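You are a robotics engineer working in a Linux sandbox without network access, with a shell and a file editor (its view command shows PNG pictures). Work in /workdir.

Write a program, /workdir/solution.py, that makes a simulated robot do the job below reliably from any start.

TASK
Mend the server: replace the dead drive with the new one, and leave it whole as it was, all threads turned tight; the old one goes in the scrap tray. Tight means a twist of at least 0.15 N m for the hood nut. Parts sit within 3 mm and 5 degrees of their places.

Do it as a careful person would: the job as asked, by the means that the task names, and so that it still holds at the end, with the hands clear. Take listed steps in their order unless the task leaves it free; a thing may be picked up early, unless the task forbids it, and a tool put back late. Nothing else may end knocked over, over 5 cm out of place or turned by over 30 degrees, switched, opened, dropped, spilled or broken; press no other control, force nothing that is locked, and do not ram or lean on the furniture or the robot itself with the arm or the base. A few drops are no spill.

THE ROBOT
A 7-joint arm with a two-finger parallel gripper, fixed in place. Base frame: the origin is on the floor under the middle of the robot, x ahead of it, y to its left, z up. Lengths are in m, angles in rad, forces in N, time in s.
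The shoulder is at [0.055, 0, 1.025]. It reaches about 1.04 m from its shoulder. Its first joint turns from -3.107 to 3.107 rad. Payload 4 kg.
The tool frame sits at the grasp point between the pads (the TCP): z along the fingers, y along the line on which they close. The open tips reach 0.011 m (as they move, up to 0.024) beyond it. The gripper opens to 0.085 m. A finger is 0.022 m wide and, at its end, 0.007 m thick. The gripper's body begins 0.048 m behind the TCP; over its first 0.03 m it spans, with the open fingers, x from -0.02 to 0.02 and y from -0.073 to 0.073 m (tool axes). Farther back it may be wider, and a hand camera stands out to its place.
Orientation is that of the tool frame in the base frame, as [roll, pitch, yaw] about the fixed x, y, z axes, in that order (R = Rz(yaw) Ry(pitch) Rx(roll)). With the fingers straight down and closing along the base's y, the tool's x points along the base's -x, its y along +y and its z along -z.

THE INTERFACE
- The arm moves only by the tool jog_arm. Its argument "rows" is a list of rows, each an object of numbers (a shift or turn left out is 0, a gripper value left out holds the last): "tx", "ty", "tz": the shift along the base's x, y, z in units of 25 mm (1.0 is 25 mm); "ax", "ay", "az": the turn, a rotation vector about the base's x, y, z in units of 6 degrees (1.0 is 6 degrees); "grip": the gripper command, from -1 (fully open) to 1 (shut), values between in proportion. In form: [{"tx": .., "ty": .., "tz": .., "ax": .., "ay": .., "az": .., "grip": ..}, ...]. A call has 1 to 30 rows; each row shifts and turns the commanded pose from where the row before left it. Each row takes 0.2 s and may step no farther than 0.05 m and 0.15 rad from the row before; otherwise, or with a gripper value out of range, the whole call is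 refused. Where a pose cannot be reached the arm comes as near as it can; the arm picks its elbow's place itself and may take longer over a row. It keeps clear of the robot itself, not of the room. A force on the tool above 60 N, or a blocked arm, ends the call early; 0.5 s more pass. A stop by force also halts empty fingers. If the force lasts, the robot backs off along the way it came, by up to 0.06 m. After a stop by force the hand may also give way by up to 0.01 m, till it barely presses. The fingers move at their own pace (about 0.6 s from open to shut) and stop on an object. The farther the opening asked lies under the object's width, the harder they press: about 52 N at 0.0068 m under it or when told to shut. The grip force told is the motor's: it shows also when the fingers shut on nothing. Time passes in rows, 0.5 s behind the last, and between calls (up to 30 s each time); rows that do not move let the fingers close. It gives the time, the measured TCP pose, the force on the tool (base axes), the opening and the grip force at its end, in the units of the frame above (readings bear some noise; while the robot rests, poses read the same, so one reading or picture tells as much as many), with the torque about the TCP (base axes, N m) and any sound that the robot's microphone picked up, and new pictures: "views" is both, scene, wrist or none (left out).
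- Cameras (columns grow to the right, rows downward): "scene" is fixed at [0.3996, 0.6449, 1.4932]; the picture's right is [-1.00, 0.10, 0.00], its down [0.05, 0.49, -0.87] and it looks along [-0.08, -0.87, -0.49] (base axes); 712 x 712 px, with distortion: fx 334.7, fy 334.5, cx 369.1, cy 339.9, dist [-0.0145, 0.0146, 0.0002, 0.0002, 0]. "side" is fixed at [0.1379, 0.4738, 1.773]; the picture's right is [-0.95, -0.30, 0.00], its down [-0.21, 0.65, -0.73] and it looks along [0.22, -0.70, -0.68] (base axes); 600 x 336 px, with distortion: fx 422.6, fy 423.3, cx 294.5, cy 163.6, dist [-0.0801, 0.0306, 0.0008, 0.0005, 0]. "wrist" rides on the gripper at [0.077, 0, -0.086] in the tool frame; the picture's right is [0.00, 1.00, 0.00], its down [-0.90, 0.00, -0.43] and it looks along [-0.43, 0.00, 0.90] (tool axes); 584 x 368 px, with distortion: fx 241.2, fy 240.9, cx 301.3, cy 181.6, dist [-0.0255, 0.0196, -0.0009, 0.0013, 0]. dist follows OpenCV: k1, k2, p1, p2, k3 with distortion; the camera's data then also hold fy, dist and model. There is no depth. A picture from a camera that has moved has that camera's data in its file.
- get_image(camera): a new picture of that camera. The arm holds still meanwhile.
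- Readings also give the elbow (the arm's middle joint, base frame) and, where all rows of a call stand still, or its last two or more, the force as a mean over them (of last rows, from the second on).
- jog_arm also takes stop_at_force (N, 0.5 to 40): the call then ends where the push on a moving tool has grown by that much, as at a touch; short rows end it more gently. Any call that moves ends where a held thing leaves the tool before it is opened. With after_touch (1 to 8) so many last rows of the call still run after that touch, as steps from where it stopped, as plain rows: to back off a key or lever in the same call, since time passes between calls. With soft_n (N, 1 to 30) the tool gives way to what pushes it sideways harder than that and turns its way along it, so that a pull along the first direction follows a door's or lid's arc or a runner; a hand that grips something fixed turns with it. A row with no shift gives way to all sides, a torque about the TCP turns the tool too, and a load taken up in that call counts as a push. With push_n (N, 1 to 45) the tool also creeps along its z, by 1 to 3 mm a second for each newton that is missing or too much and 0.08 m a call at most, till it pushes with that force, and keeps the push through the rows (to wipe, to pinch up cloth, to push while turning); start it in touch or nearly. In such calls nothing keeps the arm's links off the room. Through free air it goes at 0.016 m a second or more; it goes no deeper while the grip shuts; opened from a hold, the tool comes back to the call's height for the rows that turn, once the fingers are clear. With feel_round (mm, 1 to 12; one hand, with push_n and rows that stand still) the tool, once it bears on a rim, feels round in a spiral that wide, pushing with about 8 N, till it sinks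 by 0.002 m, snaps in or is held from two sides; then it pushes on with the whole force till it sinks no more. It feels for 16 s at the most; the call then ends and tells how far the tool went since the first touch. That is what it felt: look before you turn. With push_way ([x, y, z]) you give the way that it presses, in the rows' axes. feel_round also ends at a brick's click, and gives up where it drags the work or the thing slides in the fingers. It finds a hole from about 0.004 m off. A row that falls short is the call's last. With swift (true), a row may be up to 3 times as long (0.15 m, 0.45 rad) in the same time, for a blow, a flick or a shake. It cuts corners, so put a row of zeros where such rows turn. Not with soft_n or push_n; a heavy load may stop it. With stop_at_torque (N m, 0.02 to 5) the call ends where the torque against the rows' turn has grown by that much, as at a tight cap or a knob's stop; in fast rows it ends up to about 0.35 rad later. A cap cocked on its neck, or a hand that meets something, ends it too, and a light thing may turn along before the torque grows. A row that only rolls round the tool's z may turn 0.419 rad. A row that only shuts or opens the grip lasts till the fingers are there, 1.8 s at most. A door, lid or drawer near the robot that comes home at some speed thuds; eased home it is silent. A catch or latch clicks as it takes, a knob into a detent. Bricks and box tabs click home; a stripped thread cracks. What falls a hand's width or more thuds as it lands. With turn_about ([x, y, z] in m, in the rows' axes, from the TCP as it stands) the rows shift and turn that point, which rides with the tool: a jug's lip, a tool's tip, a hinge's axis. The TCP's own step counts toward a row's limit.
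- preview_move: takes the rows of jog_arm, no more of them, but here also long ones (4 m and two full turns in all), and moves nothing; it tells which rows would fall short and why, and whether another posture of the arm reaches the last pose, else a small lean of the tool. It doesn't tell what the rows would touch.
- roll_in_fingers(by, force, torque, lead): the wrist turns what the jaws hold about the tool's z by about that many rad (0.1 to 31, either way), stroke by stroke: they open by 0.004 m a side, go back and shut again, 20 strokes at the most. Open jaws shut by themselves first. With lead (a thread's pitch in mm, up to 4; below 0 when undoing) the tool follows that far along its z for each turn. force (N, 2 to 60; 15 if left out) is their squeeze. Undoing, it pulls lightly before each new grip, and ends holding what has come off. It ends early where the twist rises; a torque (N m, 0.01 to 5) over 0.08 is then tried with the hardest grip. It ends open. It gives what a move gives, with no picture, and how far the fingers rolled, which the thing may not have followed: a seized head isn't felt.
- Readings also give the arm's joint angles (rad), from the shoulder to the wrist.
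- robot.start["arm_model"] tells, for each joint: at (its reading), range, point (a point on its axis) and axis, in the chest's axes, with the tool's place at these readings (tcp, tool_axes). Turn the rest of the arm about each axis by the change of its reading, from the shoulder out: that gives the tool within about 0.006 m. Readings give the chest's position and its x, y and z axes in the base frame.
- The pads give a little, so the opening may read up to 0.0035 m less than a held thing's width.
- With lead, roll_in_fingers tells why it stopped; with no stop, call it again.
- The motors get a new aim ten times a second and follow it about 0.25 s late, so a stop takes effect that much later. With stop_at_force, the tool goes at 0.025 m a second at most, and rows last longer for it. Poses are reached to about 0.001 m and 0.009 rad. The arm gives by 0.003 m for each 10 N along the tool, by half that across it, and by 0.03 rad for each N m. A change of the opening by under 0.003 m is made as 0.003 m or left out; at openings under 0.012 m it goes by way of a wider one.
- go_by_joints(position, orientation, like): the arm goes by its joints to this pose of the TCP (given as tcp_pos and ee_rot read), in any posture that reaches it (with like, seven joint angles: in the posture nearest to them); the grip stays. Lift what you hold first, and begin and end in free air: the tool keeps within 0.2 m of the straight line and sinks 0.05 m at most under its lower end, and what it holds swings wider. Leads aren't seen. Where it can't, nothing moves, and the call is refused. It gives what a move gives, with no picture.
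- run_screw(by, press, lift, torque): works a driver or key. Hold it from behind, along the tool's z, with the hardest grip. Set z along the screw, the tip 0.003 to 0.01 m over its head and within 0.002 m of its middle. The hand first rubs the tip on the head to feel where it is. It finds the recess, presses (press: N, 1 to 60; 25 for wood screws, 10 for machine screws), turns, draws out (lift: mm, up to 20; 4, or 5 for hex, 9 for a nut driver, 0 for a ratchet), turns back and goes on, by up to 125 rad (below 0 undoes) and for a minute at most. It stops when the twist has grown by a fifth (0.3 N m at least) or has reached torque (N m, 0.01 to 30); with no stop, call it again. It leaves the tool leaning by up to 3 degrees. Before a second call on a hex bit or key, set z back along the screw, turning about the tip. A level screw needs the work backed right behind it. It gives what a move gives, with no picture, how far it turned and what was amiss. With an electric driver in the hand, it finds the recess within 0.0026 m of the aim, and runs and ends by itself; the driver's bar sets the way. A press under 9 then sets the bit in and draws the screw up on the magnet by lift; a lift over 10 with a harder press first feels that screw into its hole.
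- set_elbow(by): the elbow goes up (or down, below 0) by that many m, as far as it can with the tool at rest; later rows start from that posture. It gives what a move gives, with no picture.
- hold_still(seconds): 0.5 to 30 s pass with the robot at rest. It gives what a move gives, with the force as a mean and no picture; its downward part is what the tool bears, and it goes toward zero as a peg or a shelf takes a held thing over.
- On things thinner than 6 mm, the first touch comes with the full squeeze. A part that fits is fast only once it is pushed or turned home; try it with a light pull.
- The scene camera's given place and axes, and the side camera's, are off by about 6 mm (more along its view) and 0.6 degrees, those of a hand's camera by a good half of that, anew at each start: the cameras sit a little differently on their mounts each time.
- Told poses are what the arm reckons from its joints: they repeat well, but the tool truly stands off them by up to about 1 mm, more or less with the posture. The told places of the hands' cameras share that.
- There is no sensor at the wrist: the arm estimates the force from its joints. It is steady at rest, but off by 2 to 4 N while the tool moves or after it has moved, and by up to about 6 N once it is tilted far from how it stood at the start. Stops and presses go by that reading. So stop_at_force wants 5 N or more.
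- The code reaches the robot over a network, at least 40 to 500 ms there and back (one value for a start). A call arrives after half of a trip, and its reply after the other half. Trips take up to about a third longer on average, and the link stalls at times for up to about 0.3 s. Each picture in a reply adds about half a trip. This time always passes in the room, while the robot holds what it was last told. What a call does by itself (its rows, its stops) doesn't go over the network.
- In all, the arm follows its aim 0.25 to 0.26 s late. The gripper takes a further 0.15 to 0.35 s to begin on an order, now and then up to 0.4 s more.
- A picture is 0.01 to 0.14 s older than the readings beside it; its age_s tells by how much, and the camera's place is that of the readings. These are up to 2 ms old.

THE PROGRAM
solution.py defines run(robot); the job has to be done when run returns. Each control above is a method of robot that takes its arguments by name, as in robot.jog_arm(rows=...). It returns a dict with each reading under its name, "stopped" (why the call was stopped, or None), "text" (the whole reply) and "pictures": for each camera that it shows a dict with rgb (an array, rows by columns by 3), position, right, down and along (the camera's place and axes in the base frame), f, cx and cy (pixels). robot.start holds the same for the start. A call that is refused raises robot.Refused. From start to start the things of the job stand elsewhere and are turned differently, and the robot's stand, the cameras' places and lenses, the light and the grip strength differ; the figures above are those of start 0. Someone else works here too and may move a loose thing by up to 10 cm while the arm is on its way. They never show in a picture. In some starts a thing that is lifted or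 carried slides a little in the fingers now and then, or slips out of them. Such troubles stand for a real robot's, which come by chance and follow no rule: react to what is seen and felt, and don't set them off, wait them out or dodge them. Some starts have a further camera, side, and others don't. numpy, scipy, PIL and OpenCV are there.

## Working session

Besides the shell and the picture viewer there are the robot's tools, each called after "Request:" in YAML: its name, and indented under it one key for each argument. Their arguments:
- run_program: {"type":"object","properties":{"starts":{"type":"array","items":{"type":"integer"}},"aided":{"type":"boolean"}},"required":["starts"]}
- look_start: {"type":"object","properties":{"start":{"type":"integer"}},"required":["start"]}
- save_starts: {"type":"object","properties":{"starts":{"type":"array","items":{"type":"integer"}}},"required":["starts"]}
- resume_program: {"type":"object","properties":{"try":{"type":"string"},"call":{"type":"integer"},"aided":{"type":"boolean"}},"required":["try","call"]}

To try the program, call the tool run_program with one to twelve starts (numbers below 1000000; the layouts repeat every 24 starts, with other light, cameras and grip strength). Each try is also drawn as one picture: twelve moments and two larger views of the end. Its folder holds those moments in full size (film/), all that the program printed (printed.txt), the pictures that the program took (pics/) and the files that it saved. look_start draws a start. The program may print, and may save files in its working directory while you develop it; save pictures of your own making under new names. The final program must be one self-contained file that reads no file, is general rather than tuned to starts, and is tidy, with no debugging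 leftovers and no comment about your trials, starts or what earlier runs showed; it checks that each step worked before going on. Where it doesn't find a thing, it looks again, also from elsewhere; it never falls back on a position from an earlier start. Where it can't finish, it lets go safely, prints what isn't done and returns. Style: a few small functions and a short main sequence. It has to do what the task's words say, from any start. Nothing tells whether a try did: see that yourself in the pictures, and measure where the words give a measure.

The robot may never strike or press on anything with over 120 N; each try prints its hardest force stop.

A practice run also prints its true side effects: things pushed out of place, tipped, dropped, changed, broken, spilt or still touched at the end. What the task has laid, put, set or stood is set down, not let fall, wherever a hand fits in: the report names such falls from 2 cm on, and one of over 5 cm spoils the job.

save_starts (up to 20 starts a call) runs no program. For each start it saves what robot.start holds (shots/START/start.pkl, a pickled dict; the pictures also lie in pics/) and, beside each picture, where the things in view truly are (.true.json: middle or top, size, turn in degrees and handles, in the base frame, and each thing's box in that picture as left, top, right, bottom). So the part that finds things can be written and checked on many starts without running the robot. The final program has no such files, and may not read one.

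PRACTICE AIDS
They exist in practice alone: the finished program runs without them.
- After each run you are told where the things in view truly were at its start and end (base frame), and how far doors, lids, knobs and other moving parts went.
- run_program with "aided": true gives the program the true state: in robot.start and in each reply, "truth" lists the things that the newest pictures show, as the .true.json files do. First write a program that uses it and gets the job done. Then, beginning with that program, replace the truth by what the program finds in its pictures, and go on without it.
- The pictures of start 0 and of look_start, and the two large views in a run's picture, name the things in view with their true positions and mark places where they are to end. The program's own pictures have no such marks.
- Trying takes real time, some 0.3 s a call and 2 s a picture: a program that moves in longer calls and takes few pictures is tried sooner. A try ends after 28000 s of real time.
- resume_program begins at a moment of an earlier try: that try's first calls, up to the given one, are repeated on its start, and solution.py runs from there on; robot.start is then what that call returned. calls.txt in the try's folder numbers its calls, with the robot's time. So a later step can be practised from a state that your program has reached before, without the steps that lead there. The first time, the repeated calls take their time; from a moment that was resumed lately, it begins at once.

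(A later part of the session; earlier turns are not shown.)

```bash
cd /workdir && sed -n 620,1130p solution.py
```

```text
    """Patches of a part's colour near height z, in pieces up to `gap` apart, with how much of the part each is."""
    for patch in blobs(mask, 40, view.span(gap, z))[:5]:
        pose, length, _ = footprint(view, patch, z)
        if 0.04 < length < 0.3:
            yield pose, len(patch) / view.span(0.025, z) ** 2


def shows_hole(view, place):
    """Whether the middle is dark, as it is in a nut that lies flat at this place."""
    middle, around = (view.sample(view.grey, view.project(apply(place, points))) for points in
                      (lattice(box(0.002, 0.002, NUT_HEIGHT, NUT_HEIGHT), (5, 5, 1)), circle(0.006, NUT_HEIGHT)[:, :3]))
    return middle.min() < 0.8 * np.percentile(around, 25)


def shows_collar(view, nut):
    """Whether the collar's side shows as a dark arc, as it does on a nut that lies upside down at this pose."""
    def brightness(radius, z):
        angles = np.arctan2(*view.eye_in(nut)[1::-1]) + np.linspace(-0.9, 0.9, 15)
        arc = np.column_stack([radius * np.cos(angles), radius * np.sin(angles), np.full(15, z)])
        return view.sample(view.rgb, view.project(apply(nut, arc))).mean() + 8

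    return brightness(0.007, COLLAR_HEIGHT / 2) < 0.93 * min(brightness(0.0052, 0), brightness(0.0088, COLLAR_HEIGHT))


def spot_flat_nuts(view, z, where):
    """Nuts that lie flat at height z, at places that `where` allows."""
    def edges(eye):
        return np.vstack([nut_edges(eye), circle(0.0028, NUT_HEIGHT, count=12)])

    guesses = [frame((x, y, z)) for x, y, _ in rings(view, z + NUT_HEIGHT, NUT_RADIUS)]
    for guess in [guess for guess in guesses[:40] if where(guess)][:6]:
        nut, share = best(fit_edges([view], edges, shifted(guess, x, y), (0.002, 0.002, 0, 0, 0, 0), (3, 2, 2))
                          for x, y in product((0, -0.004, 0.004), repeat=2))
        yield nut, share if shows_hole(view, nut) else 0.6 * share


def spot_fallen_nuts(view, z, where):
    """Nuts that lie on their side at height z, at places that `where` allows."""
    def merit(fit):
        """A nut is greyer than its shadow on the green bench."""
        return fit[1] - 10 * view.tint[view.covered(apply(fit[0], NUT_SHAPE)) > 0, 0].mean()

    for patch in dark_patches(view, z, 0.025, (0.6, 0.7, 0.8)):
        middle, length, width = footprint(view, patch, z + NUT_RADIUS)
        place = frame((*middle[:2, 3], z))
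        if 0.016 < length < 0.034 and width > 0.008 and where(place):
            pivots = [shifted(place, x, y) for x, y in ((0, 0), *circle(0.003, 0, count=4)[:, :2])]
            fits = [fit_edges([view], nut_outline, pivot @ frame(turn=(0, 0, turn)) @ NUT_ON_SIDE,
                              (0.003, 0.003, 0, 0, 0, 0.3), (4, 3, 2, 2), pivot) for pivot in pivots for turn in ROUND]
            nut, share = max(fits, key=merit)
            mask = view.covered(apply(nut, NUT_SHAPE))
            common = mask[patch[:, 1], patch[:, 0]].sum()
            share = (share + common / (mask.sum() + len(patch) - common)) / 2
            yield nut, 0.6 * share if shows_hole(view, place) else share


def spot_nuts(view, z, where):
    return chain(spot_flat_nuts(view, z, where), spot_fallen_nuts(view, z, where))


# ---------------------------------------------------------------- the arm

OPEN, PLAY, MOST_TILT = 0.085, 0.016, 1.01
DOWN = frame(turn=(np.pi, 0, 0))


class Setback(Exception):
    """A step went wrong; it may be tried again."""


class OutOfReach(Setback):
    """The arm can't get there."""


def hand(xyz, heading=0.0, lean=0.0):
    """A tool pose: fingers down, the camera toward `heading`, the fingers leaning that way by `lean`."""
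    return level(xyz, heading) @ frame(turn=(0, -lean, 0)) @ DOWN


def hand_pieces(*gaps):
    """Points throughout each piece of the gripper at these openings, its camera and the wrist, in the tool frame."""
    fingers = [np.vstack([np.linspace(piece[:, None], piece, 9)[1:5].reshape(-1, 3) for piece in pieces])
               for pieces in zip(*map(finger_pieces, gaps))]
    camera = lattice(box(0.03, 0.045, -0.115, -0.07) + (0.07, 0, 0), (4, 7, 2))
    wrist = np.vstack([circle(0.049, z, count=24)[:, :3] for z in np.linspace(-0.34, -0.08, 18)])
    return fingers + [camera, wrist]


def backed(tool, by):
    return tool @ frame((0, 0, -by))


def step_between(a, b):
    """The shift and the turn, in the base's axes, from one pose to another."""
    return np.concatenate([b[:3, 3] - a[:3, 3], turn_of(b[:3, :3] @ a[:3, :3].T)])


def stepped(pose, step):
    return frame(pose[:3, 3] + step[:3], step[3:]) @ frame(turn=turn_of(pose))


def steps_along(poses):
    return [step_between(a, b) for a, b in zip(poses, poses[1:])]


def rows_of(steps):
    units = np.repeat([0.025, np.radians(6)], 3)
    return [dict(zip(("tx", "ty", "tz", "ax", "ay", "az"), (step / units).tolist())) for step in steps]


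class Arm:
    """Moves in whole poses, and keeps track of the pose that it aims at and of what the fingers hold."""

    def __init__(self, robot):
        self.robot, self.reading = robot, robot.start
        model = robot.start["arm_model"]
        joints = np.array(model["point"])
        self.shoulder = np.array([*joints[0, :2], joints[1, 2]]) + robot.start["chest position"]
        self.span = np.linalg.norm(np.diff(joints[[1, 3, 5]], axis=0), axis=1).sum() - 0.014
        self.wrist = np.linalg.norm(model["tcp"] - joints[5])
        self.eye = apply(np.linalg.inv(self.tool), robot.start["pictures"]["wrist"]["position"])
        self.aim, self.mount, self.sounds = self.tool, np.eye(4), ""
        self.part = self.load = self.width = None

    @property
    def tool(self):
        return frame(self.reading["tcp_pos"], Rotation.from_euler("xyz", self.reading["ee_rot"]).as_rotvec())

    @property
    def gap(self):
        return self.reading["finger_gap"]

    @property
    def pinching(self):
        return self.gap > 0.005 and self.reading["grip_force"] > 10

    @property
    def flipped(self):
        """Whether the wrist has turned over, as it may in a leaning grip. It stays so, near its joints' ends."""
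        return self.reading["joint angles"][5] < 0 or abs(self.reading["joint angles"][4]) > 1

    def do(self, control, **arguments):
        try:
            self.reading = getattr(self.robot, control)(**arguments)
        except self.robot.Refused as refusal:
            raise Setback(str(refusal))
        self.sounds += str(self.reading.get("heard", ""))
        if self.reading["stopped"] or control not in ("jog_arm", "hold_still"):
            self.aim = self.tool
        if self.part and (self.gap < self.width - 0.005 or "left the tool" in self.reading["text"]):
            part, self.part = self.part, None
            self.do("hold_still", seconds=1.5)
            raise Setback(f"the {part.name} slipped out of the fingers")
        return self.reading["stopped"] or ""

    def look(self, past_load=True):
        held = [apply(self.load, self.part.shape)] if past_load and self.part else []
        picture = self.robot.get_image(camera="wrist")["pictures"]["wrist"]
        return View(picture, self.mount, self.tool, self.gap, held)

    def reaches(self, tool):
        return np.linalg.norm(backed(tool, self.wrist)[:3, 3] - self.shoulder) <= self.span

    def bearing(self, pose):
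        x, y = pose[:2, 3] - self.shoulder[:2]
        return np.arctan2(y, x)

    def polar(self, tool, spin_near=0.0):
        """A tool pose as seen from the shoulder: bearing, radius, height, two tilts and the wrist's spin."""
        bearing = self.bearing(tool)
        turned = level((0, 0, 0), -bearing) @ tool @ DOWN
        tilt = np.cross((0, 0, 1), turned[:3, 2]) / np.sinc(tilt_of(turned) / np.pi)
        spin = spin_near + wrap(yaw_of(frame(turn=-tilt) @ turned) - spin_near)
        return np.array([bearing, np.linalg.norm(tool[:2, 3] - self.shoulder[:2]), tool[2, 3], *tilt[:2], spin])

    def unpolar(self, values):
        bearing, radius, z, tilt_x, tilt_y, spin = values
        tilted = level((*self.shoulder[:2], z), bearing) @ frame((radius, 0, 0), (tilt_x, tilt_y, 0))
        return tilted @ frame(turn=(0, 0, spin)) @ DOWN

    def spin(self, tool):
        return abs(self.polar(tool)[5])

    def drawn_in(self, values, change=(0, -0.002, 0, 0, 0, 0)):
        """The pose of these polar values, changed bit by bit till the arm reaches it."""
        for count in range(100):
            tool = self.unpolar(values + count * np.array(change))
            if self.reaches(tool):
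                return tool
        raise OutOfReach("a place is too far off")

    def leaned(self, tool):
        return self.drawn_in(self.polar(tool), (0, -0.0005, 0, 0, -0.01, 0))

    def jog(self, steps, **options):
        """Run the steps, a row each. Gives why they were stopped, if they were."""
        for first in range(0, len(steps), 30):
            for step in steps[first:first + 30]:
                self.aim = stepped(self.aim, step)
            stopped = self.do("jog_arm", rows=rows_of(steps[first:first + 30]), **options)
            if stopped:
                return stopped
        miss = step_between(self.aim, self.tool)
        if np.linalg.norm(miss[:3]) < 0.002 and np.linalg.norm(miss[3:]) < 0.02:
            self.aim = stepped(self.aim, 0.25 * miss)
        return ""

    def move(self, target, pace=0.005, **options):
        start, step = self.aim, step_between(self.aim, target)
        count = int(max(np.linalg.norm(step[:3]) / pace, np.linalg.norm(step[3:]) / 0.06)) + 1
        stopped = self.jog([step / count] * count, **options)
        if stopped and "row's line" in self.reading["text"]:
            gone = step_between(start, self.tool)[:3] @ step[:3] / max(step[:3] @ step[:3], 1e-12)
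            self.aim = stepped(start, gone * step)
        return stopped

    def glide(self, target, pace=0.005, force=12):
        """Go straight to the target, feeling for anything in the way."""
        for _ in range(2):
            if not self.move(target, pace, stop_at_force=force):
                return
        raise Setback("something is in the way")

    def touch(self, depth, force=6, pace=0.002):
        """Go down by `depth` at most. Tells whether something was met."""
        return bool(self.move(shifted(self.aim, z=-depth), pace, stop_at_force=force))

    def path(self, corners):
        """Poses from the tool's own through corners that are given as polar values."""
        pace, poses = (0.016 if self.part else 0.028), [self.aim]
        for a, b in zip(corners, corners[1:]):
            change = np.abs(b - a)
            length = np.linalg.norm([change[0] * max(a[1], b[1]), change[1], change[2]])
            count = int(np.ceil(max(length, change[[0, 3, 4, 5]].sum() / 3.2) / pace))
            for share in np.arange(1, count + 1) / max(count, 1):
                poses.append(self.drawn_in(a + (b - a) * share ** 2 * (3 - 2 * share)))
        return poses

    def passable(self, poses):
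        some = [poses[i] for i in np.unique(np.linspace(0, len(poses) - 1, 31).round().astype(int))]
        return len(some) < 2 or "every row" in self.robot.preview_move(rows=rows_of(steps_along(some)))["text"]

    def ways(self, target, over):
        """The corners of two ways up over a height, round the shoulder and down: direct, and wide of the mast."""
        start, end = self.polar(self.aim, self.reading["joint angles"][6]), self.polar(target)
        height = over + max(self.depth(self.unpolar(values)) for values in np.linspace(start, end, 9))
        floor = np.array([-np.inf, -np.inf, height, -np.inf, -np.inf, -np.inf])
        wide = np.array([end[0], 0.6, height + 0.11, 0, 0, end[5]])
        return [[start, np.maximum(start, floor), *between, np.maximum(end, floor), end] for between in ([], [wide])]

    def travel(self, target, ways):
        """Go to the target by the first of these ways that the arm can follow."""
        for *corners, end in ways:
            poses = self.path(corners)
            if self.passable(poses + self.path([corners[-1], end])[1:]):
                break
        else:
            raise OutOfReach("the arm can't get to a place")
        stopped = self.jog(steps_along(poses))
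        if stopped:
            raise (OutOfReach if "robot's body" in stopped else Setback)("the arm was stopped on its way")
        if end[2] < corners[-1][2]:
            self.glide(target)

    def unwind(self, height):
        """Go by the joints to the usual posture, with the hand at this height."""
        bearing = self.bearing(self.tool)
        tool = self.unpolar((bearing, 0.5, height, 0, -0.35, 0))
        self.do("go_by_joints", position=tool[:3, 3].tolist(), like=[bearing, 0.2, 0, 1.4, 0, 1.3, 0],
                orientation=Rotation.from_matrix(tool[:3, :3]).as_euler("xyz").tolist())

    def open(self, gap):
        self.part, gap = None, min(gap, OPEN)
        if abs(self.gap - gap) > 0.003:
            self.do("jog_arm", rows=[{"grip": 1 - 2 * gap / OPEN}])

    def grasp(self, part, pose, width, aside=0.0):
        """Shut the fingers on the part at `pose`. It is `width` wide there; its middle comes to lie `aside` of them."""
        self.do("jog_arm", rows=[{"grip": 1.0}])
        self.do("hold_still", seconds=0.5)
        if not -0.004 < self.gap - width < 0.002:
            self.open(max(width, self.gap) + PLAY)
            raise Setback(f"the fingers missed the {part.name}")
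        self.part, self.load, self.width, self.sounds = part, np.linalg.inv(self.tool) @ pose, width, ""
        self.load[1, 3] = aside

    @property
    def held(self):
        """The held part's pose."""
        return self.tool @ self.load

    def placing(self, pose):
        """The tool pose that puts the held part at `pose`."""
        return pose @ np.linalg.inv(self.load)

    def depth(self, tool):
        """How far the hand, or what it holds, reaches below the TCP in this pose."""
        points = hand_pieces(0) + ([apply(self.load, self.part.shape)] if self.part else [])
        return tool[2, 3] - apply(tool, np.vstack(points))[:, 2].min()


# ---------------------------------------------------------------- finding things

HEADROOM, LOW_ROOM = 0.16, 0.03  # above the bench: over all that is worked on, and over bare bench
LEAFLET_ZONE = box(0.33, 0.25, -1, HEADROOM) + (0, 0.35, 0)  # behind the server, where the leaflet leans


class BenchMap:
    """Where the bench top is bare."""

    CELL = 0.005

    def __init__(self, views, server, tint):
        x, y = np.mgrid[-1:1:self.CELL, -1:1:self.CELL]
        self.points, self.bare = np.dstack([x, y, np.full(x.shape, server[2, 3])]), np.zeros(x.shape, bool)
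        for view in views:
            bare = ndimage.binary_erosion(ndimage.median_filter(is_bench(view, tint), 3), iterations=3, border_value=1)
            self.bare |= view.sample(view.clear & bare, view.project(self.points)) > 0
        self.mark(server, SERVER_SHAPE, margin=0.015)

    def mark(self, pose, shape, bare=False, margin=0.0):
        """Note the bench under a shape as taken, or as bare."""
        half = np.abs(shape[:, :2]).max(axis=0) + margin
        self.bare[(np.abs(apply(np.linalg.inv(pose), self.points)[..., :2]) < half).all(axis=2)] = bare
        self.distance = ndimage.distance_transform_edt(self.bare) - ndimage.distance_transform_edt(~self.bare)

    def room(self, places):
        """How far each place lies from the nearest thing or edge; below zero within one."""
        cells = (np.moveaxis(places[..., :2], -1, 0) + 1) / self.CELL
        return ndimage.map_coordinates(self.distance, cells, order=1, mode="nearest") * self.CELL

    def spots(self, pose, shape, margin):
        """Poses on the bench, turned like `pose`, where a shape has room; the nearest first."""
        places = self.points[self.bare][::3]
        room = self.room(places[:, None] + apply(level((0, 0, 0), yaw_of(pose)), lattice(shape, (9, 9, 1)))).min(axis=1)
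        cost = np.linalg.norm(places[:, :2] - pose[:2, 3], axis=1) + 10 * np.maximum(margin - room, 0)
        return (level(places[i], yaw_of(pose)) for i in np.argsort(cost) if room[i] > min(margin / 3, 0.012))


def turned_like(pose, other):
    """The pose of a part that looks alike both ways round, taken the way nearer to `other`."""
    return pose if pose[:3, 0] @ other[:3, 0] > 0 else pose @ frame(turn=(0, 0, np.pi))


class Lookout:
    """The robot at the bench, with what it knows of the things there."""

    def __init__(self, robot):
        self.arm = Arm(robot)
        self.bench = 0.75
        self.tint = self.metal = self.map = self.server = None
        self.places = {}

    def go(self, target):
        self.arm.travel(target, self.arm.ways(target, self.bench + HEADROOM))

    def lift(self, to, force=15):
        """Lift the hand straight up, till it and its load are this high over the bench."""
        by = self.bench + to + self.arm.depth(self.arm.tool) - self.arm.tool[2, 3]
        self.arm.glide(self.arm.drawn_in(self.arm.polar(shifted(self.arm.aim, z=max(by, 0)))), 0.004, force)

    def look_from(self, tool):
        if self.arm.flipped and not self.arm.part:
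            with suppress(Setback):
                self.lift(0.25)
                self.arm.unwind(self.bench + 0.43)
        self.go(self.arm.leaned(tool))
        if not self.arm.part:
            self.arm.open(OPEN)
        return self.arm.look()

    def looks_from(self, tools):
        """Pictures from those of the poses that the arm can get to."""
        for tool in tools:
            with suppress(OutOfReach):
                yield self.look_from(tool)

    def overviews(self, bearings=None):
        """Pictures from high over the bench."""
        for bearing in self.arm.bearing(self.server) + np.array([0, 0.55, -0.55]) if bearings is None else bearings:
            stands = [(bearing, radius, self.bench + z, 0, -0.35, 0) for radius, z in ((0.48, 0.43), (0.58, 0.32))]
            yield from islice(self.looks_from(map(self.arm.unpolar, stands)), 1)

    def above(self, pose):
        """The tool pose that has the camera straight over a thing."""
        return hand((*pose[:2, 3], self.bench + 0.325), self.arm.bearing(pose), 0.35) @ frame(-self.arm.eye)

    def search(self, near):
        """Pictures of where a thing was, then of the whole bench, then of what the server hides from those."""
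        yield from self.looks_from([] if near is None else [self.above(near)])
        yield from self.overviews()
        corners = (-0.15, -0.1, 0), (-0.13, 0.07, 0), (0.13, 0.07, 0), (0.15, -0.1, 0)
        yield from self.looks_from(self.above(self.server @ frame(corner)) for corner in corners)

    def amid_bench(self, view, pose, radius):
        """Whether the bench shows round a thing, as it doesn't round the pictures on the leaflet."""
        around = np.vstack([circle(share * radius, self.bench)[:, :3] for share in (1, 1.3, 1.6)])
        bare = view.read(is_bench(view, self.tint), around + (*pose[:2, 3], 0))
        return bare.sum() > 0.27 * len(bare) and apart(pose, self.server) < 0.7

    def find(self, part, spot, size, least=0.7, measure=None):
        """Search for a part with `spot`, and prove each sighting from straight above, or with `measure`."""
        def seen(view):
            return sorted((fit for fit in spot(view) if self.amid_bench(view, fit[0], size)), key=lambda fit: -fit[1])

        def from_above(rough):
            fits = seen(self.look_from(self.above(rough)))
            return best(fit for fit in fits if apart(fit[0], rough) < 0.01 + size / 2)

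        for view in self.search(self.places.get(part.name)):
            for rough in [rough for rough, share in seen(view)[:3] if share > 0.6 * least]:
                with suppress(OutOfReach):
                    pose, share = (measure or from_above)(rough)
                    if share > least and apply(pose, part.shape)[:, 2].min() > self.bench - 0.02:
                        return pose
        raise Setback(f"the {part.name} is not to be seen")

    def note(self, part, pose):
        """Note where a part is. It keeps the way round that it was last known to have."""
        self.places[part.name] = turned_like(pose, self.places.get(part.name, self.server))
        return self.places[part.name]

    def find_server(self, z_spread=0.0):
        self.places[SERVER.name] = self.server
        hood = self.find(SERVER, lambda view: spot_hoods(view, self.bench + CASE_HEIGHT, z_spread), 0.13)
        self.server = self.note(SERVER, level((*hood[:2, 3], self.bench), yaw_of(hood)))
        self.places[HOOD.name] = shifted(self.server, z=CASE_HEIGHT)

    def find_case(self):
        self.places[CASE.name] = self.server
        self.server = self.note(CASE, self.find(CASE, lambda view: spot_cases(view, self.bench), 0.13, 0.55))

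    def find_tray(self):
        return self.note(TRAY, self.find(TRAY, lambda view: spot_trays(view, self.bench), 0.13, 0.75))

    def colour(self, part, view):
        if part is HOOD:
            return is_metal(crop_to_bench(view, self.tint), self.metal)
        return is_red(view) if part is DEAD_DRIVE else is_green(view, self.tint)

    def find_by_colour(self, part, middle, fit, least):
        """Find a part by its colour, and how it stands or lies by several pictures. `fit` refines that pose."""
        def patches(view):
            return spot_colour(view, self.colour(part, view), self.bench + 0.06, 0 if part is HOOD else 0.035)

        def measure(rough):
            stands = [self.above(rough) @ frame((x, y, 0)) for x, y in ((0, 0), (0, -0.07), (-0.08, 0), (0, 0.07))]
            views = [self.look_from(stands[0]), *self.looks_from(stands[1:])]
            around = np.vstack([circle(0.11, z)[:, :3] for z in (0, HEADROOM)]) + (*rough[:2, 3], self.bench)
            masks = [self.colour(part, view) & view.clear & view.covered(around) for view in views]
            return fit(views, *match_masks(views, masks, part.paint, middle))

        return self.find(part, patches, 0.1, least, measure)

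    def find_drive(self, drive):
        return self.note(drive, self.find_by_colour(drive, DRIVE_NECK, fit_drive, 0.5))

    def find_hood(self):
        def upright(view):
            return chain(spot_hoods(view, self.bench), spot_hoods(view, self.bench + CASE_HEIGHT))

        with suppress(Setback):
            return self.note(HOOD, self.find(HOOD, upright, 0.13))
        return self.note(HOOD, self.find_by_colour(HOOD, HOOD_BOX.mean(axis=0), fit_fallen_hood, 0.55))

    def find_supplies(self):
        self.find_tray()
        self.places[HOLDER.name] = self.find_drive(NEW_DRIVE)

    def nut_on_hood(self):
        """A nut that lies loose on the hood of the shut server, if there is one."""
        def loose(pose):
            x, y, _ = np.abs(apply(np.linalg.inv(self.server), pose[:3, 3]))
            return x < 0.08 and y < 0.05 and np.hypot(x - STUDS[1], y) > 0.011

        nuts = spot_nuts(self.look_from(self.above(self.server)), self.bench + HOOD_TOP, loose)
        nut, share = best(fit for fit in nuts if loose(fit[0]))
        return nut if share > 0.7 else None

    def nut_on_bench(self, size, least, behind):
        """A nut with bare bench `size` away from it, and no farther than `behind` in the leaflet's zone."""
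        def nuts(view):
            return spot_nuts(crop_to_bench(view, self.tint), self.bench, lambda pose: self.amid_bench(view, pose, size)
                             and depth_in(LEAFLET_ZONE, self.server, pose[:3, 3]) < behind)

        return self.find(NUT, nuts, size, least)

    def find_nut(self):
        """Find a loose nut. One that lies flat where it was put has kept its way up."""
        nut = self.nut_on_hood()
        for terms in ((0.022, 0.65, 0.12), (0.11, 0.7, 0.03), (0.11, 0.5, 0.03)):
            with suppress(Setback):
                nut = self.nut_on_bench(*terms) if nut is None else nut
        if nut is None:
            raise Setback("no loose nut is to be seen")
        last = self.places.get(NUT.name, nut)
        return nut @ NUT_FLIPPED if apart(nut, last) < 0.03 and nut[2, 2] * last[2, 2] < -0.5 else nut

    def map_bench(self):
        self.map = BenchMap(list(self.overviews()), self.server, self.tint)

    def free_spot(self, near, shape, margin):
        for spot in self.map.spots(near, shape, margin):
            if 0.3 < apart(spot, frame(self.arm.shoulder)) < 0.64:
                return spot
        raise Setback("there is no room on the bench")

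    def bearings(self):
        """Where to look first: toward the orange tray in the fixed cameras' pictures, then round the hand."""
        start = self.arm.bearing(self.arm.tool)
        for name, picture in self.arm.robot.start["pictures"].items():
```

```bash
cd /workdir && sed -n 1130,1450p solution.py
```

```text
        for name, picture in self.arm.robot.start["pictures"].items():
            view = View(picture)
            for patch in blobs(is_orange(view), 100)[:2] if name != "wrist" else []:
                place = frame(view.on_plane([patch.mean(axis=0)], self.bench)[0])
                if apart(place, frame(self.arm.shoulder)) < 1 and abs(self.arm.bearing(place) - start) < 1.8:
                    yield self.arm.bearing(place)
        yield from np.clip(start + np.array([0, -0.6, 0.6, -1.2, 1.2]), -2.8, 2.8)

    def survey(self):
        for glimpse in self.overviews(self.bearings()):
            hood, _ = best(spot_servers(glimpse))
            for view in [] if hood is None else self.overviews([self.arm.bearing(hood)]):
                hood, _ = best(spot_servers(view))
                if hood is not None:
                    square = level((0, 0, 0), self.arm.bearing(hood) - np.pi / 2)
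                    self.server = turned_like(shifted(hood, z=-CASE_HEIGHT), square)
                    self.bench, self.tint = self.server[2, 3], tint_round(view, self.server, (0.15, 0.2, 0.25, 0.3))
                    self.metal = tint_round(view, shifted(hood, z=HOOD_HEIGHT), (0.035,))
                    self.places[HOOD.name] = hood
                    return
        raise Setback("the server is not to be seen")

    def calibrate(self):
        """Find how the hand's camera truly sits, from pictures of the hood all round."""
        self.find_server(z_spread=0.01)
        stands = [(0, 0, 0.13, 0), (-0.01, 0, 0.06, 0), (-0.05, -0.02, 0.06, 1), (0, -0.02, 0.13, 1),
                  (0.05, -0.02, 0.06, 1), (0.01, 0, 0.06, 2), (0, 0, 0.13, 2)]
        views = [self.look_from(self.server @ hand((x, y, HOOD_TOP + z), quarter * np.pi / 2))
                 for x, y, z, quarter in stands]
        server, share = fit_edges(views, server_edges, self.server, (0.01, 0.01, 0, 0, 0, 0.05),
                                  (16, 12, 8, 5, 3, 2, 2, 2), mount_spread=[0.004] * 3 + [0.008] * 3)
        if share < 0.75:
            raise Setback("the pictures of the hood don't agree")
        self.server, self.arm.mount = server, views[0].mount


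# ---------------------------------------------------------------- handling things


def grips_on(part):
    """The ways to hold a part: how far each is from the straight grip, the tool's pose on the part, and the width.

    The finger tips stay short of the faces that they point at, so that the part can lie on either.
    """
    for hold, lean in product(part.holds, np.arange(-20, 22) * np.pi / 21):
        if abs(lean) < hold.lean:
            tip = tip_reach(hold.width)
            grip = backed(hand((0, 0, hold.necks[int(lean != 0)]), 0, lean), tip - 0.0055)
            ahead = np.sign(grip[:3, 2].round(2))
            tips, piece = apply(grip, box(0.011, 0, tip, tip)), apply(np.linalg.inv(hold.site), hold.piece)
            beyond = np.maximum((tips * ahead).max(axis=0) - (piece * ahead).max(axis=0) + 0.0015, 0)
            grip = hold.site @ shifted(grip, *-beyond * ahead)
            tilt, askew = tilt_of(grip @ DOWN), 0.1 < abs(grip[2, 1]) < 0.99
            straight = tilt < 0.01 and hold.width == part.holds[0].width and not hold.site[:2, 3].any()
            yield 0 if straight else 3 + 2 * tilt + 3 * (tilt > MOST_TILT) + 5 * askew, grip, hold.width


class Handler(Lookout):
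    """Takes parts up and puts them down."""

    def __init__(self, robot):
        super().__init__(robot)
        self.failed = []

    def depth_in_things(self, points, part):
        """How deep points reach into any known thing but `part`; below zero if they keep clear."""
        places = {**self.places, CASE.name: self.server}
        return max(depth_in(shape, pose, points).max() for name, pose in places.items()
                   for shape in SOLIDS.get(name, []) if part is None or name != part.name)

    def is_free(self, a, b):
        """Whether the hand and its load keep clear of all things between two corners of a way."""
        arm = self.arm
        body = np.vstack(hand_pieces(arm.gap) + [apply(arm.load, arm.part.shape)])
        points = np.vstack([apply(arm.unpolar(values), body) for values in np.linspace(a, b, 30)])
        return max(self.depth_in_things(points, arm.part), depth_in(LEAFLET_ZONE, self.server, points).max()) < -0.01

    def go(self, target):
        """A nut that falls far rolls far, so it is carried low where there is room, or else turned before it rises."""
        ways = self.arm.ways(target, self.bench + HEADROOM)
        if self.arm.part is NUT:
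            start, lifted, over, end = self.arm.ways(target, self.bench + LOW_ROOM)[0]
            turned, risen = (np.concatenate([corner[:3], end[3:]]) for corner in (lifted, ways[0][1]))
            if self.is_free(lifted, over):
                ways.insert(0, [start, lifted, over, end])
            elif self.is_free(lifted, turned):
                ways.insert(0, [start, lifted, turned, risen, *ways[0][2:]])
        self.arm.travel(target, ways)

    def awkwardness(self, tool, width, part=None):
        """How ill a pose suits the hand for a grip so wide; without bound where it would meet anything but `part`."""
        tilt, poses = tilt_of(tool @ DOWN), (tool, backed(tool, 0.06), shifted(tool, z=0.04))
        if tilt > MOST_TILT or self.arm.spin(tool) > 2.5 or not all(map(self.arm.reaches, poses)):
            return np.inf
        cost = 0.1 * tilt + 0.05 * self.arm.spin(tool)
        for failed in self.failed:
            cost += 2 * np.exp(-np.sum((step_between(tool, failed) / np.repeat([0.03, 0.5], 3)) ** 2))
        for piece in hand_pieces(*np.linspace(width + 0.004, min(width + PLAY, OPEN), 3)):
            points = apply(tool, piece)
            in_things = self.depth_in_things(points, part)
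            in_bench = self.bench - points[:, 2].min()
            if in_things > 0.0025 or in_bench > 0.001:
                return np.inf
            room = self.map.room(points[points[:, 2] < self.bench + HOOD_TOP]).min(initial=1)
            cost += 20 * max(max(in_things, in_bench) + 0.015, 0) + 500 * max(in_things + 0.003, 0)
            cost += 5 * np.clip(0.02 - room, 0, 0.04)
        return cost

    def try_best(self, options, cost, act):
        """Act on the cheapest of the options that the arm can get to. Gives that option."""
        costs = [cost(option) for option in options]
        for i in [i for i in np.argsort(costs)[:20] if costs[i] < np.inf]:
            with suppress(OutOfReach):
                act(options[i])
                return options[i]
        raise Setback("the hand has no way there")

    def handier(self, place, *poses):
        """Of the two grips across a place on a part, the one that spins the wrist less at these poses of it."""
        grips = [hand(place, heading) for heading in (0, np.pi)]
        return min(grips, key=lambda grip: max(self.arm.spin(pose @ grip) for pose in poses))

    def feel_bench(self):
        """Take the bench's height with the finger tips."""
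        self.map_bench()
        spot = self.free_spot(self.server, box(0.04, 0.04, 0, 0), 0.035)
        self.arm.open(0.036)
        tools = [spot @ hand((0, 0, 0.025), heading) for heading in ROUND]
        self.try_best(tools, lambda tool: self.awkwardness(tool, 0.02), lambda tool: self.go(backed(tool, 0.025)))
        heights = []
        while len(heights) < 2 or abs(heights[-1] - heights[-2]) > 0.001:
            if len(heights) > 5 or not self.arm.touch(0.06, pace=0.001 if heights else 0.003):
                raise Setback("the bench was not felt")
            heights.append(self.arm.tool[2, 3] - tip_reach(self.arm.gap))
            self.arm.move(shifted(self.arm.tool, z=0.008))
        self.bench = self.server[2, 3] = heights[-1]

    def look_again(self, part, pose):
        """A part's pose by a new picture, and how well that shows it. A drive is only seen to be still there."""
        def fitted(guess):
            return best(fit_edges([view], edges_at(part, guess), guess, (0.004, 0.004, 0, 0, 0, 0.05), reaches,
                                  frame(guess[:3, 3])) for reaches in ((8, 5, 3, 2, 2), (3, 2, 2)))

        view = self.arm.look()
        if part.shape is DRIVE_SHAPE:
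            painted = part.paint(view, pose)
            return pose, (painted & self.colour(part, view)).sum() / max(painted.sum(), 1)
        if part is NUT and tilt_of(pose) < 0.12:
            flipped, share = fitted(pose @ NUT_FLIPPED)
            if share > 0.65 and shows_collar(view, flipped):
                self.places[NUT.name] = flipped
                raise Setback("the nut lies upside down")
        return fitted(pose)

    def line_up(self, part, pose, grip, back):
        """Bring the hand to `back` short of its grip on a part, by what the camera shows. Gives the part's pose."""
        self.go(backed(pose @ grip, back))
        for _ in range(3):
            seen, share = self.look_again(part, pose)
            if share < 0.45 and part is HOOD and tilt_of(pose) > 1:
                break  # its faces mirror the bench from here
            if share < 0.45:
                raise Setback(f"the {part.name} is no longer where it was seen")
            change, pose = apart(seen, pose), seen
            self.arm.move(backed(pose @ grip, back))
            if change < 0.0015:
                break
        return pose

    def take(self, part, pose, grip, width):
        """Line up before a part, put the fingers round it and grasp it."""
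        self.failed.append(pose @ grip)
        self.arm.open(width + PLAY)
        pose = self.line_up(part, pose, grip, 0.06 if part.shape is DRIVE_SHAPE else 0.035)
        self.arm.glide(pose @ grip, 0.003, 8)
        self.arm.grasp(part, pose, width, np.linalg.inv(grip)[1, 3])
        self.failed.clear()

    def locate(self, part):
        return self.find_nut() if part is NUT else self.find_hood() if part is HOOD else self.find_drive(part)

    def fetch(self, part, pose):
        """Take a part by the straight grip. One that lies or stands awkwardly is first set up elsewhere."""
        def cost(way):
            detour, grip, width = way
            price = detour + self.awkwardness(pose @ grip, width, part)
            hidden = part is NUT and price < np.inf and self.depth_in_things(apply(pose @ grip, sight), part) > 0
            return price + 2 * hidden

        sight = np.linspace((0, 0, 0.019), self.arm.eye - (0, 0, 0.035), 80)
        for _ in range(5):
            detour, _, _ = self.try_best(list(grips_on(part)), cost, lambda way: self.take(part, pose, *way[1:]))
            if not detour:
                return
            self.lift(LOW_ROOM if part is NUT else HEADROOM)
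            self.park(pose)
            pose = self.locate(part)
        raise Setback(f"the {part.name} can't be set upright")

    def check_load(self):
        """See how the held part lies now: it may have slid along the fingers, or swung between them."""
        arm = self.arm
        if arm.part is not NUT and arm.width == arm.part.holds[0].width:
            view, spread = arm.look(past_load=False), (0.003, 0.001, 0.003, 0.01, 0.04, 0.01)
            guesses = [arm.tool @ frame((0, 0, slide), (0, swing, 0)) @ arm.load
                       for slide in (0, -0.003, 0.003, 0.006, 0.009) for swing in np.linspace(-0.16, 0.16, 9)]
            edges = edges_at(arm.part, arm.held)
            pose, share = best(fit_edges([view], edges, guess, spread, (5, 3, 2, 2), arm.tool) for guess in guesses)
            if share > 0.8:
                arm.load = np.linalg.inv(arm.tool) @ pose

    def lower(self, pose, over):
        """Lower the held part from `over` a pose till it bears on something. Gives how high it stopped."""
        self.arm.move(self.arm.placing(shifted(pose, z=over)))
        for _ in range(2):
            if not self.arm.touch(over + 0.012):
                raise Setback(f"nothing was felt under the {self.arm.part.name}")
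            over = self.arm.held[2, 3] - pose[2, 3]
            if over < 0.002:
                break
        return over

    def seat(self, pose, over, slack):
        """Put the held part home; where it lands on an edge, try a little to each side."""
        self.go(self.arm.placing(shifted(pose, z=over)))
        self.check_load()
        around = np.vstack([circle(radius, 0, count=6)[:, :3] for radius in (0.0012, 0.0024)])
        for count, offset in enumerate([(0, 0, 0), (0, 0, 0), *around]):
            if self.lower(pose @ frame(offset), over) < slack:
                return
            self.arm.move(shifted(self.arm.aim, z=0.006))
            if count % 4 == 0:
                self.check_load()
            over = self.arm.held[2, 3] - pose[2, 3]
        raise Setback(f"the {self.arm.part.name} doesn't go home")

    def let_go(self):
        """Open the fingers and draw them back."""
        if self.arm.part:
            self.places[self.arm.part.name] = self.arm.held
        self.arm.open(self.arm.gap + PLAY)
        self.arm.move(backed(self.arm.aim, 0.05), 0.008)

    def put_down(self, spot):
        """Set the held part down: upright if it can be, else with its top to a side from which the hand can come."""
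        arm, part = self.arm, self.arm.part
        outward = level((0, 0, 0), arm.bearing(spot))[:3, 0]
        inward = np.interp(apart(spot, frame(arm.shoulder)), (0.42, 0.54), (0, 1))
        across = arm.load[1, :3]
        laid = NUT_ON_SIDE if part is NUT and abs(across[2]) > 0.1 else np.eye(4)
        stances = [resting(part.shape, turn_of(laid @ frame(turn=turn * across))) for turn in ROUND[::3]]
        poses = [spot @ frame(turn=(0, 0, turn)) @ stance for turn in ROUND for stance in stances]

        def cost(pose):
            cramped = max(1 - self.map.room(apply(pose, lattice(part.shape, (5, 5, 2)))).min() / part.room, 0)
            turn = np.linalg.norm(step_between(arm.held, pose)[3:])
            return (5 * tilt_of(pose) + abs(pose[:3, 2] @ outward + inward) + 0.2 * turn + 2 * cramped ** 2
                    + self.awkwardness(arm.placing(pose), arm.width, part))

        pose = self.try_best(poses, cost, lambda pose: self.go(arm.placing(shifted(pose, z=0.03))))
        self.check_load()
        if self.lower(pose, 0.02) > 0.012:
            raise Setback(f"the place for the {part.name} is taken")
        self.let_go()

    def park(self, near, room=None):
        """Put the held part on bare bench near a pose. A spot that won't do isn't tried again."""
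        part = self.arm.part
        spot = self.free_spot(level(near[:3, 3], yaw_of(self.server)), part.shape, room or part.room)
        try:
            self.put_down(spot)
        except Setback:
            self.map.mark(spot, part.shape)
            raise

    def free_hand(self):
        """Put down what the hand holds, on a bare spot or else on what is under it, and lift the hand clear."""
        for _ in range(3):
            with suppress(Setback):
                if self.arm.part:
                    self.lift(HEADROOM)
                    self.park(self.arm.held)
        if self.arm.part or self.arm.pinching:
            self.arm.touch(0.3, pace=0.004)
            self.let_go()
        self.lift(HEADROOM)


# ---------------------------------------------------------------- the job

NUT_GRIP, HANDLE_GRIP, DRIVE_GRIP = 0.0255, HOOD_HEIGHT + 0.0255, 0.093  # the TCP's height over the part's foot


def lies_in(tray, drive):
    """Whether a drive lies wholly within the tray, below its rim."""
    return depth_in(TRAY_SHAPE, tray, apply(drive, DRIVE_BLOCK)).min() > -0.006


class Job(Handler):
    """The steps of the job. Each begins by looking how things stand, so it can be taken again after a setback."""

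    def __init__(self, robot):
        super().__init__(robot)
        self.home = self.bay = None
        self.drift, self.retakes = np.zeros(2), 0

    # ---- the server as a whole

    def within_reach(self, server):
        places = [(x, 0, HOOD_TOP + 0.06) for x in STUDS] + [(x, 0, HEADROOM + 0.095) for x in BAYS]
        return all(self.arm.reaches(server @ hand(place)) for place in places)

    def carry_server(self, target):
        """Take the shut server by the ends of its handle, just off the bench, to another place.

        The hand leans far, since the arm can't lift that weight with its wrist stretched out over it.
        The server swings as it hangs, so it lands a little off; the next carry allows for that drift.
        """
        arm = self.arm
        self.take(SERVER, self.server, hand((0, -0.01, HOOD_TOP + 0.0245), np.pi / 2, 0.9), HANDLE_LENGTH)
        way = shifted(target, *-self.drift) @ np.linalg.inv(level((*arm.held[:2, 3], self.bench), yaw_of(arm.held)))
```

```bash
cd /workdir && sed -n 1450,1741p solution.py
```

```text
        way = shifted(target, *-self.drift) @ np.linalg.inv(level((*arm.held[:2, 3], self.bench), yaw_of(arm.held)))
        try:
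            arm.move(shifted(arm.aim, z=0.015), 0.002)
            arm.glide(way @ arm.aim, 0.002, 25)
        finally:
            if arm.part:
                arm.move(shifted(arm.aim, z=-0.018), 0.001)
                self.let_go()
        self.server = target
        self.find_server()
        self.drift += 0.7 * (self.server[:2, 3] - target[:2, 3])

    def bring_server_near(self):
        self.find_server()
        if self.within_reach(self.server):
            return
        self.home = self.server if self.home is None else self.home
        self.map_bench()
        self.map.mark(self.server, SERVER_SHAPE, bare=True, margin=0.016)
        spots = self.map.spots(self.server, SERVER_SHAPE, SERVER.room)
        target = next((spot for spot in spots if self.within_reach(spot @ frame((0, 0.012, 0)))), None)
        if target is None:
            raise Setback("there is no room for the server within reach")
        self.carry_server(target)
        if not self.within_reach(self.server):
            raise Setback("the server is still out of reach")

    def put_server_back(self):
        self.find_server()
        for _ in range(5):
            if self.home is None or apart(self.server, self.home) < 0.0025:
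                return
            self.carry_server(self.home)
        if apart(self.server, self.home) > 0.01:
            raise Setback("the server isn't back in its place")

    # ---- the nuts

    def over_stud(self, stud):
        """Line the fingers up over a stud. Gives the grip of a nut that is home there."""
        if not self.arm.part:
            self.arm.open(2 * NUT_RADIUS + PLAY)
        grip = hand((stud, 0, HOOD_TOP + NUT_GRIP), np.pi / 2)
        self.server = self.line_up(SERVER, self.server, grip, 0.035)
        return self.server @ grip

    def nut_height(self, stud):
        """How high a nut stands over the hood on this stud; None if there is none."""
        view, seat = self.arm.look(), self.server @ frame((stud, 0, HOOD_TOP))
        beside = np.vstack([edge((-0.01, y, 0), (0.01, y, 0)) for y in (-0.027, 0.017)])
        on_nut, on_hood = (np.median(view.read(view.grey, apply(seat, points[:, :3])))
                           for points in (circle(0.008, NUT_HEIGHT / 2), beside))
        if on_nut > 0.53 * on_hood:
            return None
        nut, _ = best(fit_edges([view], nut_edges, shifted(seat, z=z), (0.001, 0.0003, 0.003, 0, 0, 0), (4, 3, 2))
                      for z in (0, 0.003, 0.006, 0.009))
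        return nut[2, 3] - seat[2, 3]

    def turn_nut(self, place, **roll):
        """Roll the nut between the fingers, which are first set straight at this place over its stud."""
        self.arm.move(hand(place, yaw_of(self.arm.aim)))
        stopped = self.arm.do("roll_in_fingers", **roll)
        if "on nothing" in stopped:
            self.arm.open(2 * NUT_RADIUS + PLAY)
            raise Setback("the nut has left its stud")
        return stopped

    def unscrew(self, grip, way_up):
        """Turn the nut between the fingers off its stud, and lift it away."""
        place = grip[:3, 3]
        for _ in range(7):
            if "come off" in self.turn_nut(place, by=-12.0, lead=-NUT_PITCH, force=25):
                self.arm.grasp(NUT, self.arm.tool @ np.linalg.inv(hand((0, 0, NUT_GRIP))) @ way_up, 2 * NUT_RADIUS)
                return self.lift(HEADROOM, 8)
            place = (*place[:2], self.arm.tool[2, 3])
        raise Setback("the nut doesn't come off")

    def park_nut(self, side):
        """Put the held nut before a corner of the server, and leave room for the hood."""
        self.map.mark(self.free_spot(self.server, HOOD_SHAPE, HOOD.room), HOOD_SHAPE)
        self.park(self.server @ frame((2 * side, -0.12, 0)), room=0.035)

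    def take_nut_off(self, stud):
        self.map_bench()
        self.find_server()
        grip = self.over_stud(stud)
        if self.nut_height(stud) is not None:
            self.arm.glide(grip, 0.003, 8)
            self.unscrew(grip, np.eye(4))
        elif (nut := self.nut_on_hood()) is not None:
            self.fetch(NUT, nut)
        else:
            return
        self.park_nut(stud)

    def set_on_thread(self, thread):
        """Set the held nut on the start of its thread; where it lands on the stud's end, the hand feels round."""
        arm = self.arm
        self.go(arm.placing(shifted(thread, z=0.03)))
        landed = self.lower(thread, 0.03)
        if landed > 0.0012:
            stopped = arm.do("jog_arm", rows=rows_of(np.zeros((3, 6))), push_n=8, feel_round=4)
            arm.aim = arm.tool
            if "sank" not in stopped and arm.held[2, 3] - thread[2, 3] > max(landed - 0.002, 0.0012):
                raise Setback("the nut doesn't go on its stud")

    def put_nut_on(self, stud):
        self.map_bench()
        self.find_server()
        grip = start = self.over_stud(stud)
        if self.nut_height(stud) is None:
            self.fetch(NUT, self.find_nut())
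            self.lift(0.02)
            grip = self.over_stud(stud)
            thread = apply(self.server, (stud, 0, HOOD_TOP + 0.005))
            self.set_on_thread(level(thread, yaw_of(grip @ self.arm.load)))
            self.arm.part, start = None, self.arm.tool
            grip[:2, 3] = start[:2, 3]
        else:
            self.arm.glide(grip, 0.003, 8)
        for torque in [0.25] * 6 + [0.18] * 2:
            if "torque asked" in self.turn_nut(start[:3, 3], by=12.0, lead=NUT_PITCH, force=15, torque=torque):
                break
            start = grip
        else:
            self.unscrew(grip, NUT_FLIPPED)
            raise Setback("the nut doesn't get tight, as if it were upside down")
        self.over_stud(stud)
        height = self.nut_height(stud)
        if height is None or height > 0.0035:
            raise Setback("the nut isn't down on the hood")

    # ---- the hood

    def stands_at(self, pose, height):
        return tilt_of(pose) < 0.03 and abs(pose[2, 3] - self.bench - height) < 0.005

    def take_hood_off(self):
        self.map_bench()
        hood = self.find_hood()
        if not self.stands_at(hood, 0):
            self.fetch(HOOD, hood)
            self.lift(HEADROOM, 12)
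            self.park(self.server)

    def put_hood_on(self):
        if self.stands_at(self.find_hood(), CASE_HEIGHT):
            return
        self.take_hood_off()
        self.find_case()
        over_case = self.handier((0, 0, CASE_HEIGHT + HANDLE_GRIP), self.server)
        self.server = self.line_up(CASE, self.server, over_case, 0.04)
        hood = self.find_hood()
        self.take(HOOD, hood, self.handier((0, 0, HANDLE_GRIP), hood, self.server), HANDLE_WIDTH)
        self.lift(0.02)
        self.seat(shifted(self.server, z=CASE_HEIGHT), HEADROOM - CASE_HEIGHT, 0.002)
        self.let_go()
        if not self.stands_at(self.find_hood(), CASE_HEIGHT):
            raise Setback("the hood isn't on the case")

    # ---- the drives

    def over_bay(self, bay):
        """Line the open fingers up over a bay. Gives the pose of a drive that is home there, and its grip."""
        grip = self.handier((0, 0, DRIVE_GRIP), self.server)
        self.server = self.line_up(CASE, self.server, shifted(grip, x=bay, z=BAY_FLOOR), 0.06)
        return self.server @ frame((bay, 0, BAY_FLOOR)), grip

    def dead_bay(self):
        """The bay in which a drive's shoulders are red."""
        self.find_case()
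        view = self.arm.look()
        shares = shoulder_shares(view, is_red(view), self.server)
        if max(shares) < 0.3:
            raise Setback("no dead drive is to be seen")
        return BAYS[np.argmax(shares)]

    def unplug(self):
        """Pull the held drive off its plug. With its elbow lower the arm pulls harder."""
        start = self.arm.aim
        for _ in range(3):
            self.arm.move(shifted(start, z=0.03), 0.001)
            if self.arm.tool[2, 3] > start[2, 3] + 0.015:
                return
            self.arm.move(start)
            self.arm.do("set_elbow", by=-0.08)
        self.let_go()
        raise Setback("the drive doesn't come off its plug")

    def lay_in(self, tray):
        """Lay the held drive flat: set its foot down at a slant, then let it swing down between the pads."""
        arm = self.arm
        quarter = min(range(4), key=lambda each: abs(wrap(yaw_of(tray) + each * np.pi / 2 - arm.bearing(tray))))
        foot = tray @ level((0, 0, TRAY_FLOOR + DRIVE_THICKNESS / 2), quarter * np.pi / 2) @ frame((0.055, 0, 0))

        def tool(slant, lean):
            return foot @ hand((-DRIVE_GRIP * np.sin(slant), 0, DRIVE_GRIP * np.cos(slant)), 0, lean)

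        view = self.look_from(shifted(tool(0.9, 0.9), z=HEADROOM))
        floor = view.read(is_orange(view), apply(tray, 0.85 * lattice(TRAY_SHAPE, (9, 9, 1))))
        if floor.sum() < 0.75 * len(floor):
            raise Setback("the tray is no longer where it was seen")
        self.go(shifted(tool(0.9, 0.9), z=0.02))
        if not arm.touch(0.035):
            raise Setback("the tray's floor was not felt")
        for slant in np.linspace(1.0, 1.4, 5):
            if arm.move(tool(slant, 0.9 - 0.7 * (slant - 0.9)), 0.002, stop_at_force=20):
                break
        self.let_go()

    def scrap_dead_drive(self):
        """A drive that has slipped is taken up and laid down again, unless it lies in the tray where no grip fits."""
        self.map_bench()
        tray = self.find_tray()
        if self.bay is None:
            bay = self.dead_bay()
            drive, grip = self.over_bay(bay)
            self.arm.glide(drive @ grip, 0.003, 8)
            self.arm.grasp(DEAD_DRIVE, drive, DRIVE_WIDTH)
            self.bay = bay
        else:
            drive = self.find_drive(DEAD_DRIVE)
            self.retakes += 1
            if self.retakes > 3 and lies_in(tray, drive):
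                return
            self.fetch(DEAD_DRIVE, drive)
        self.unplug()
        self.lift(HEADROOM)
        self.lay_in(tray)
        if not lies_in(tray, self.find_drive(DEAD_DRIVE)):
            raise Setback("the dead drive isn't in the tray")

    def fit_new_drive(self):
        self.map_bench()
        self.find_case()
        home, grip = self.over_bay(self.bay)
        drive = self.find_drive(NEW_DRIVE)
        if apart(drive, home) > 0.008 or tilt_of(drive) > 0.3:
            self.fetch(NEW_DRIVE, drive)
            self.lift(0.04)
            self.seat(home, HEADROOM - BAY_FLOOR, 0.006)
            drive = self.arm.held
            self.let_go()
        self.press_home(home @ shifted(grip, z=DRIVE_HEIGHT + tip_reach(0) - DRIVE_GRIP), drive[2, 3] - home[2, 3])

    def press_home(self, tool, over):
        """Press on the tab of a drive that stands `over` its place with the shut finger tips, till its plug snaps."""
        arm, start = self.arm, shifted(tool, z=over + 0.02)
        self.go(start)
        arm.open(0)
        arm.touch(over + 0.028)
        while "snap" not in arm.sounds and arm.aim[2, 3] > tool[2, 3] - 0.04 and arm.reading["ft_force"][2] < 50:
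            arm.move(shifted(arm.aim, z=-0.003))
        arm.move(start)
        if "snap" not in arm.sounds:
            raise Setback("the new drive didn't snap in")


def attempt(job, step, tries=20):
    """Take a step, again after a setback. Gives the last setback if it can't be done."""
    for _ in range(tries):
        try:
            return step()
        except Setback as setback:
            last = setback
        with suppress(Setback):
            job.free_hand()
    return last


def run(robot):
    job = Job(robot)
    steps = [("find the server", job.survey),
             ("feel the bench", job.feel_bench),
             ("check the hand's camera", job.calibrate),
             ("find the scrap tray and the new drive", job.find_supplies),
             ("bring the server within reach", job.bring_server_near),
             ("take the first nut off", lambda: job.take_nut_off(STUDS[0])),
             ("take the second nut off", lambda: job.take_nut_off(STUDS[1])),
             ("take the hood off", job.take_hood_off),
             ("put the dead drive in the scrap tray", job.scrap_dead_drive),
             ("plug the new drive in", job.fit_new_drive),
             ("put the hood on", job.put_hood_on),
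             ("screw the first nut tight", lambda: job.put_nut_on(STUDS[0])),
             ("screw the second nut tight", lambda: job.put_nut_on(STUDS[1])),
             ("put the server back in its place", job.put_server_back)]
    for count, (name, step) in enumerate(steps):
        setback = attempt(job, step)
        if setback:
            print(f"Could not {name}: {setback}. Not done: {', '.join(name for name, _ in steps[count:])}.")
            return
    print("The server is mended.")
```

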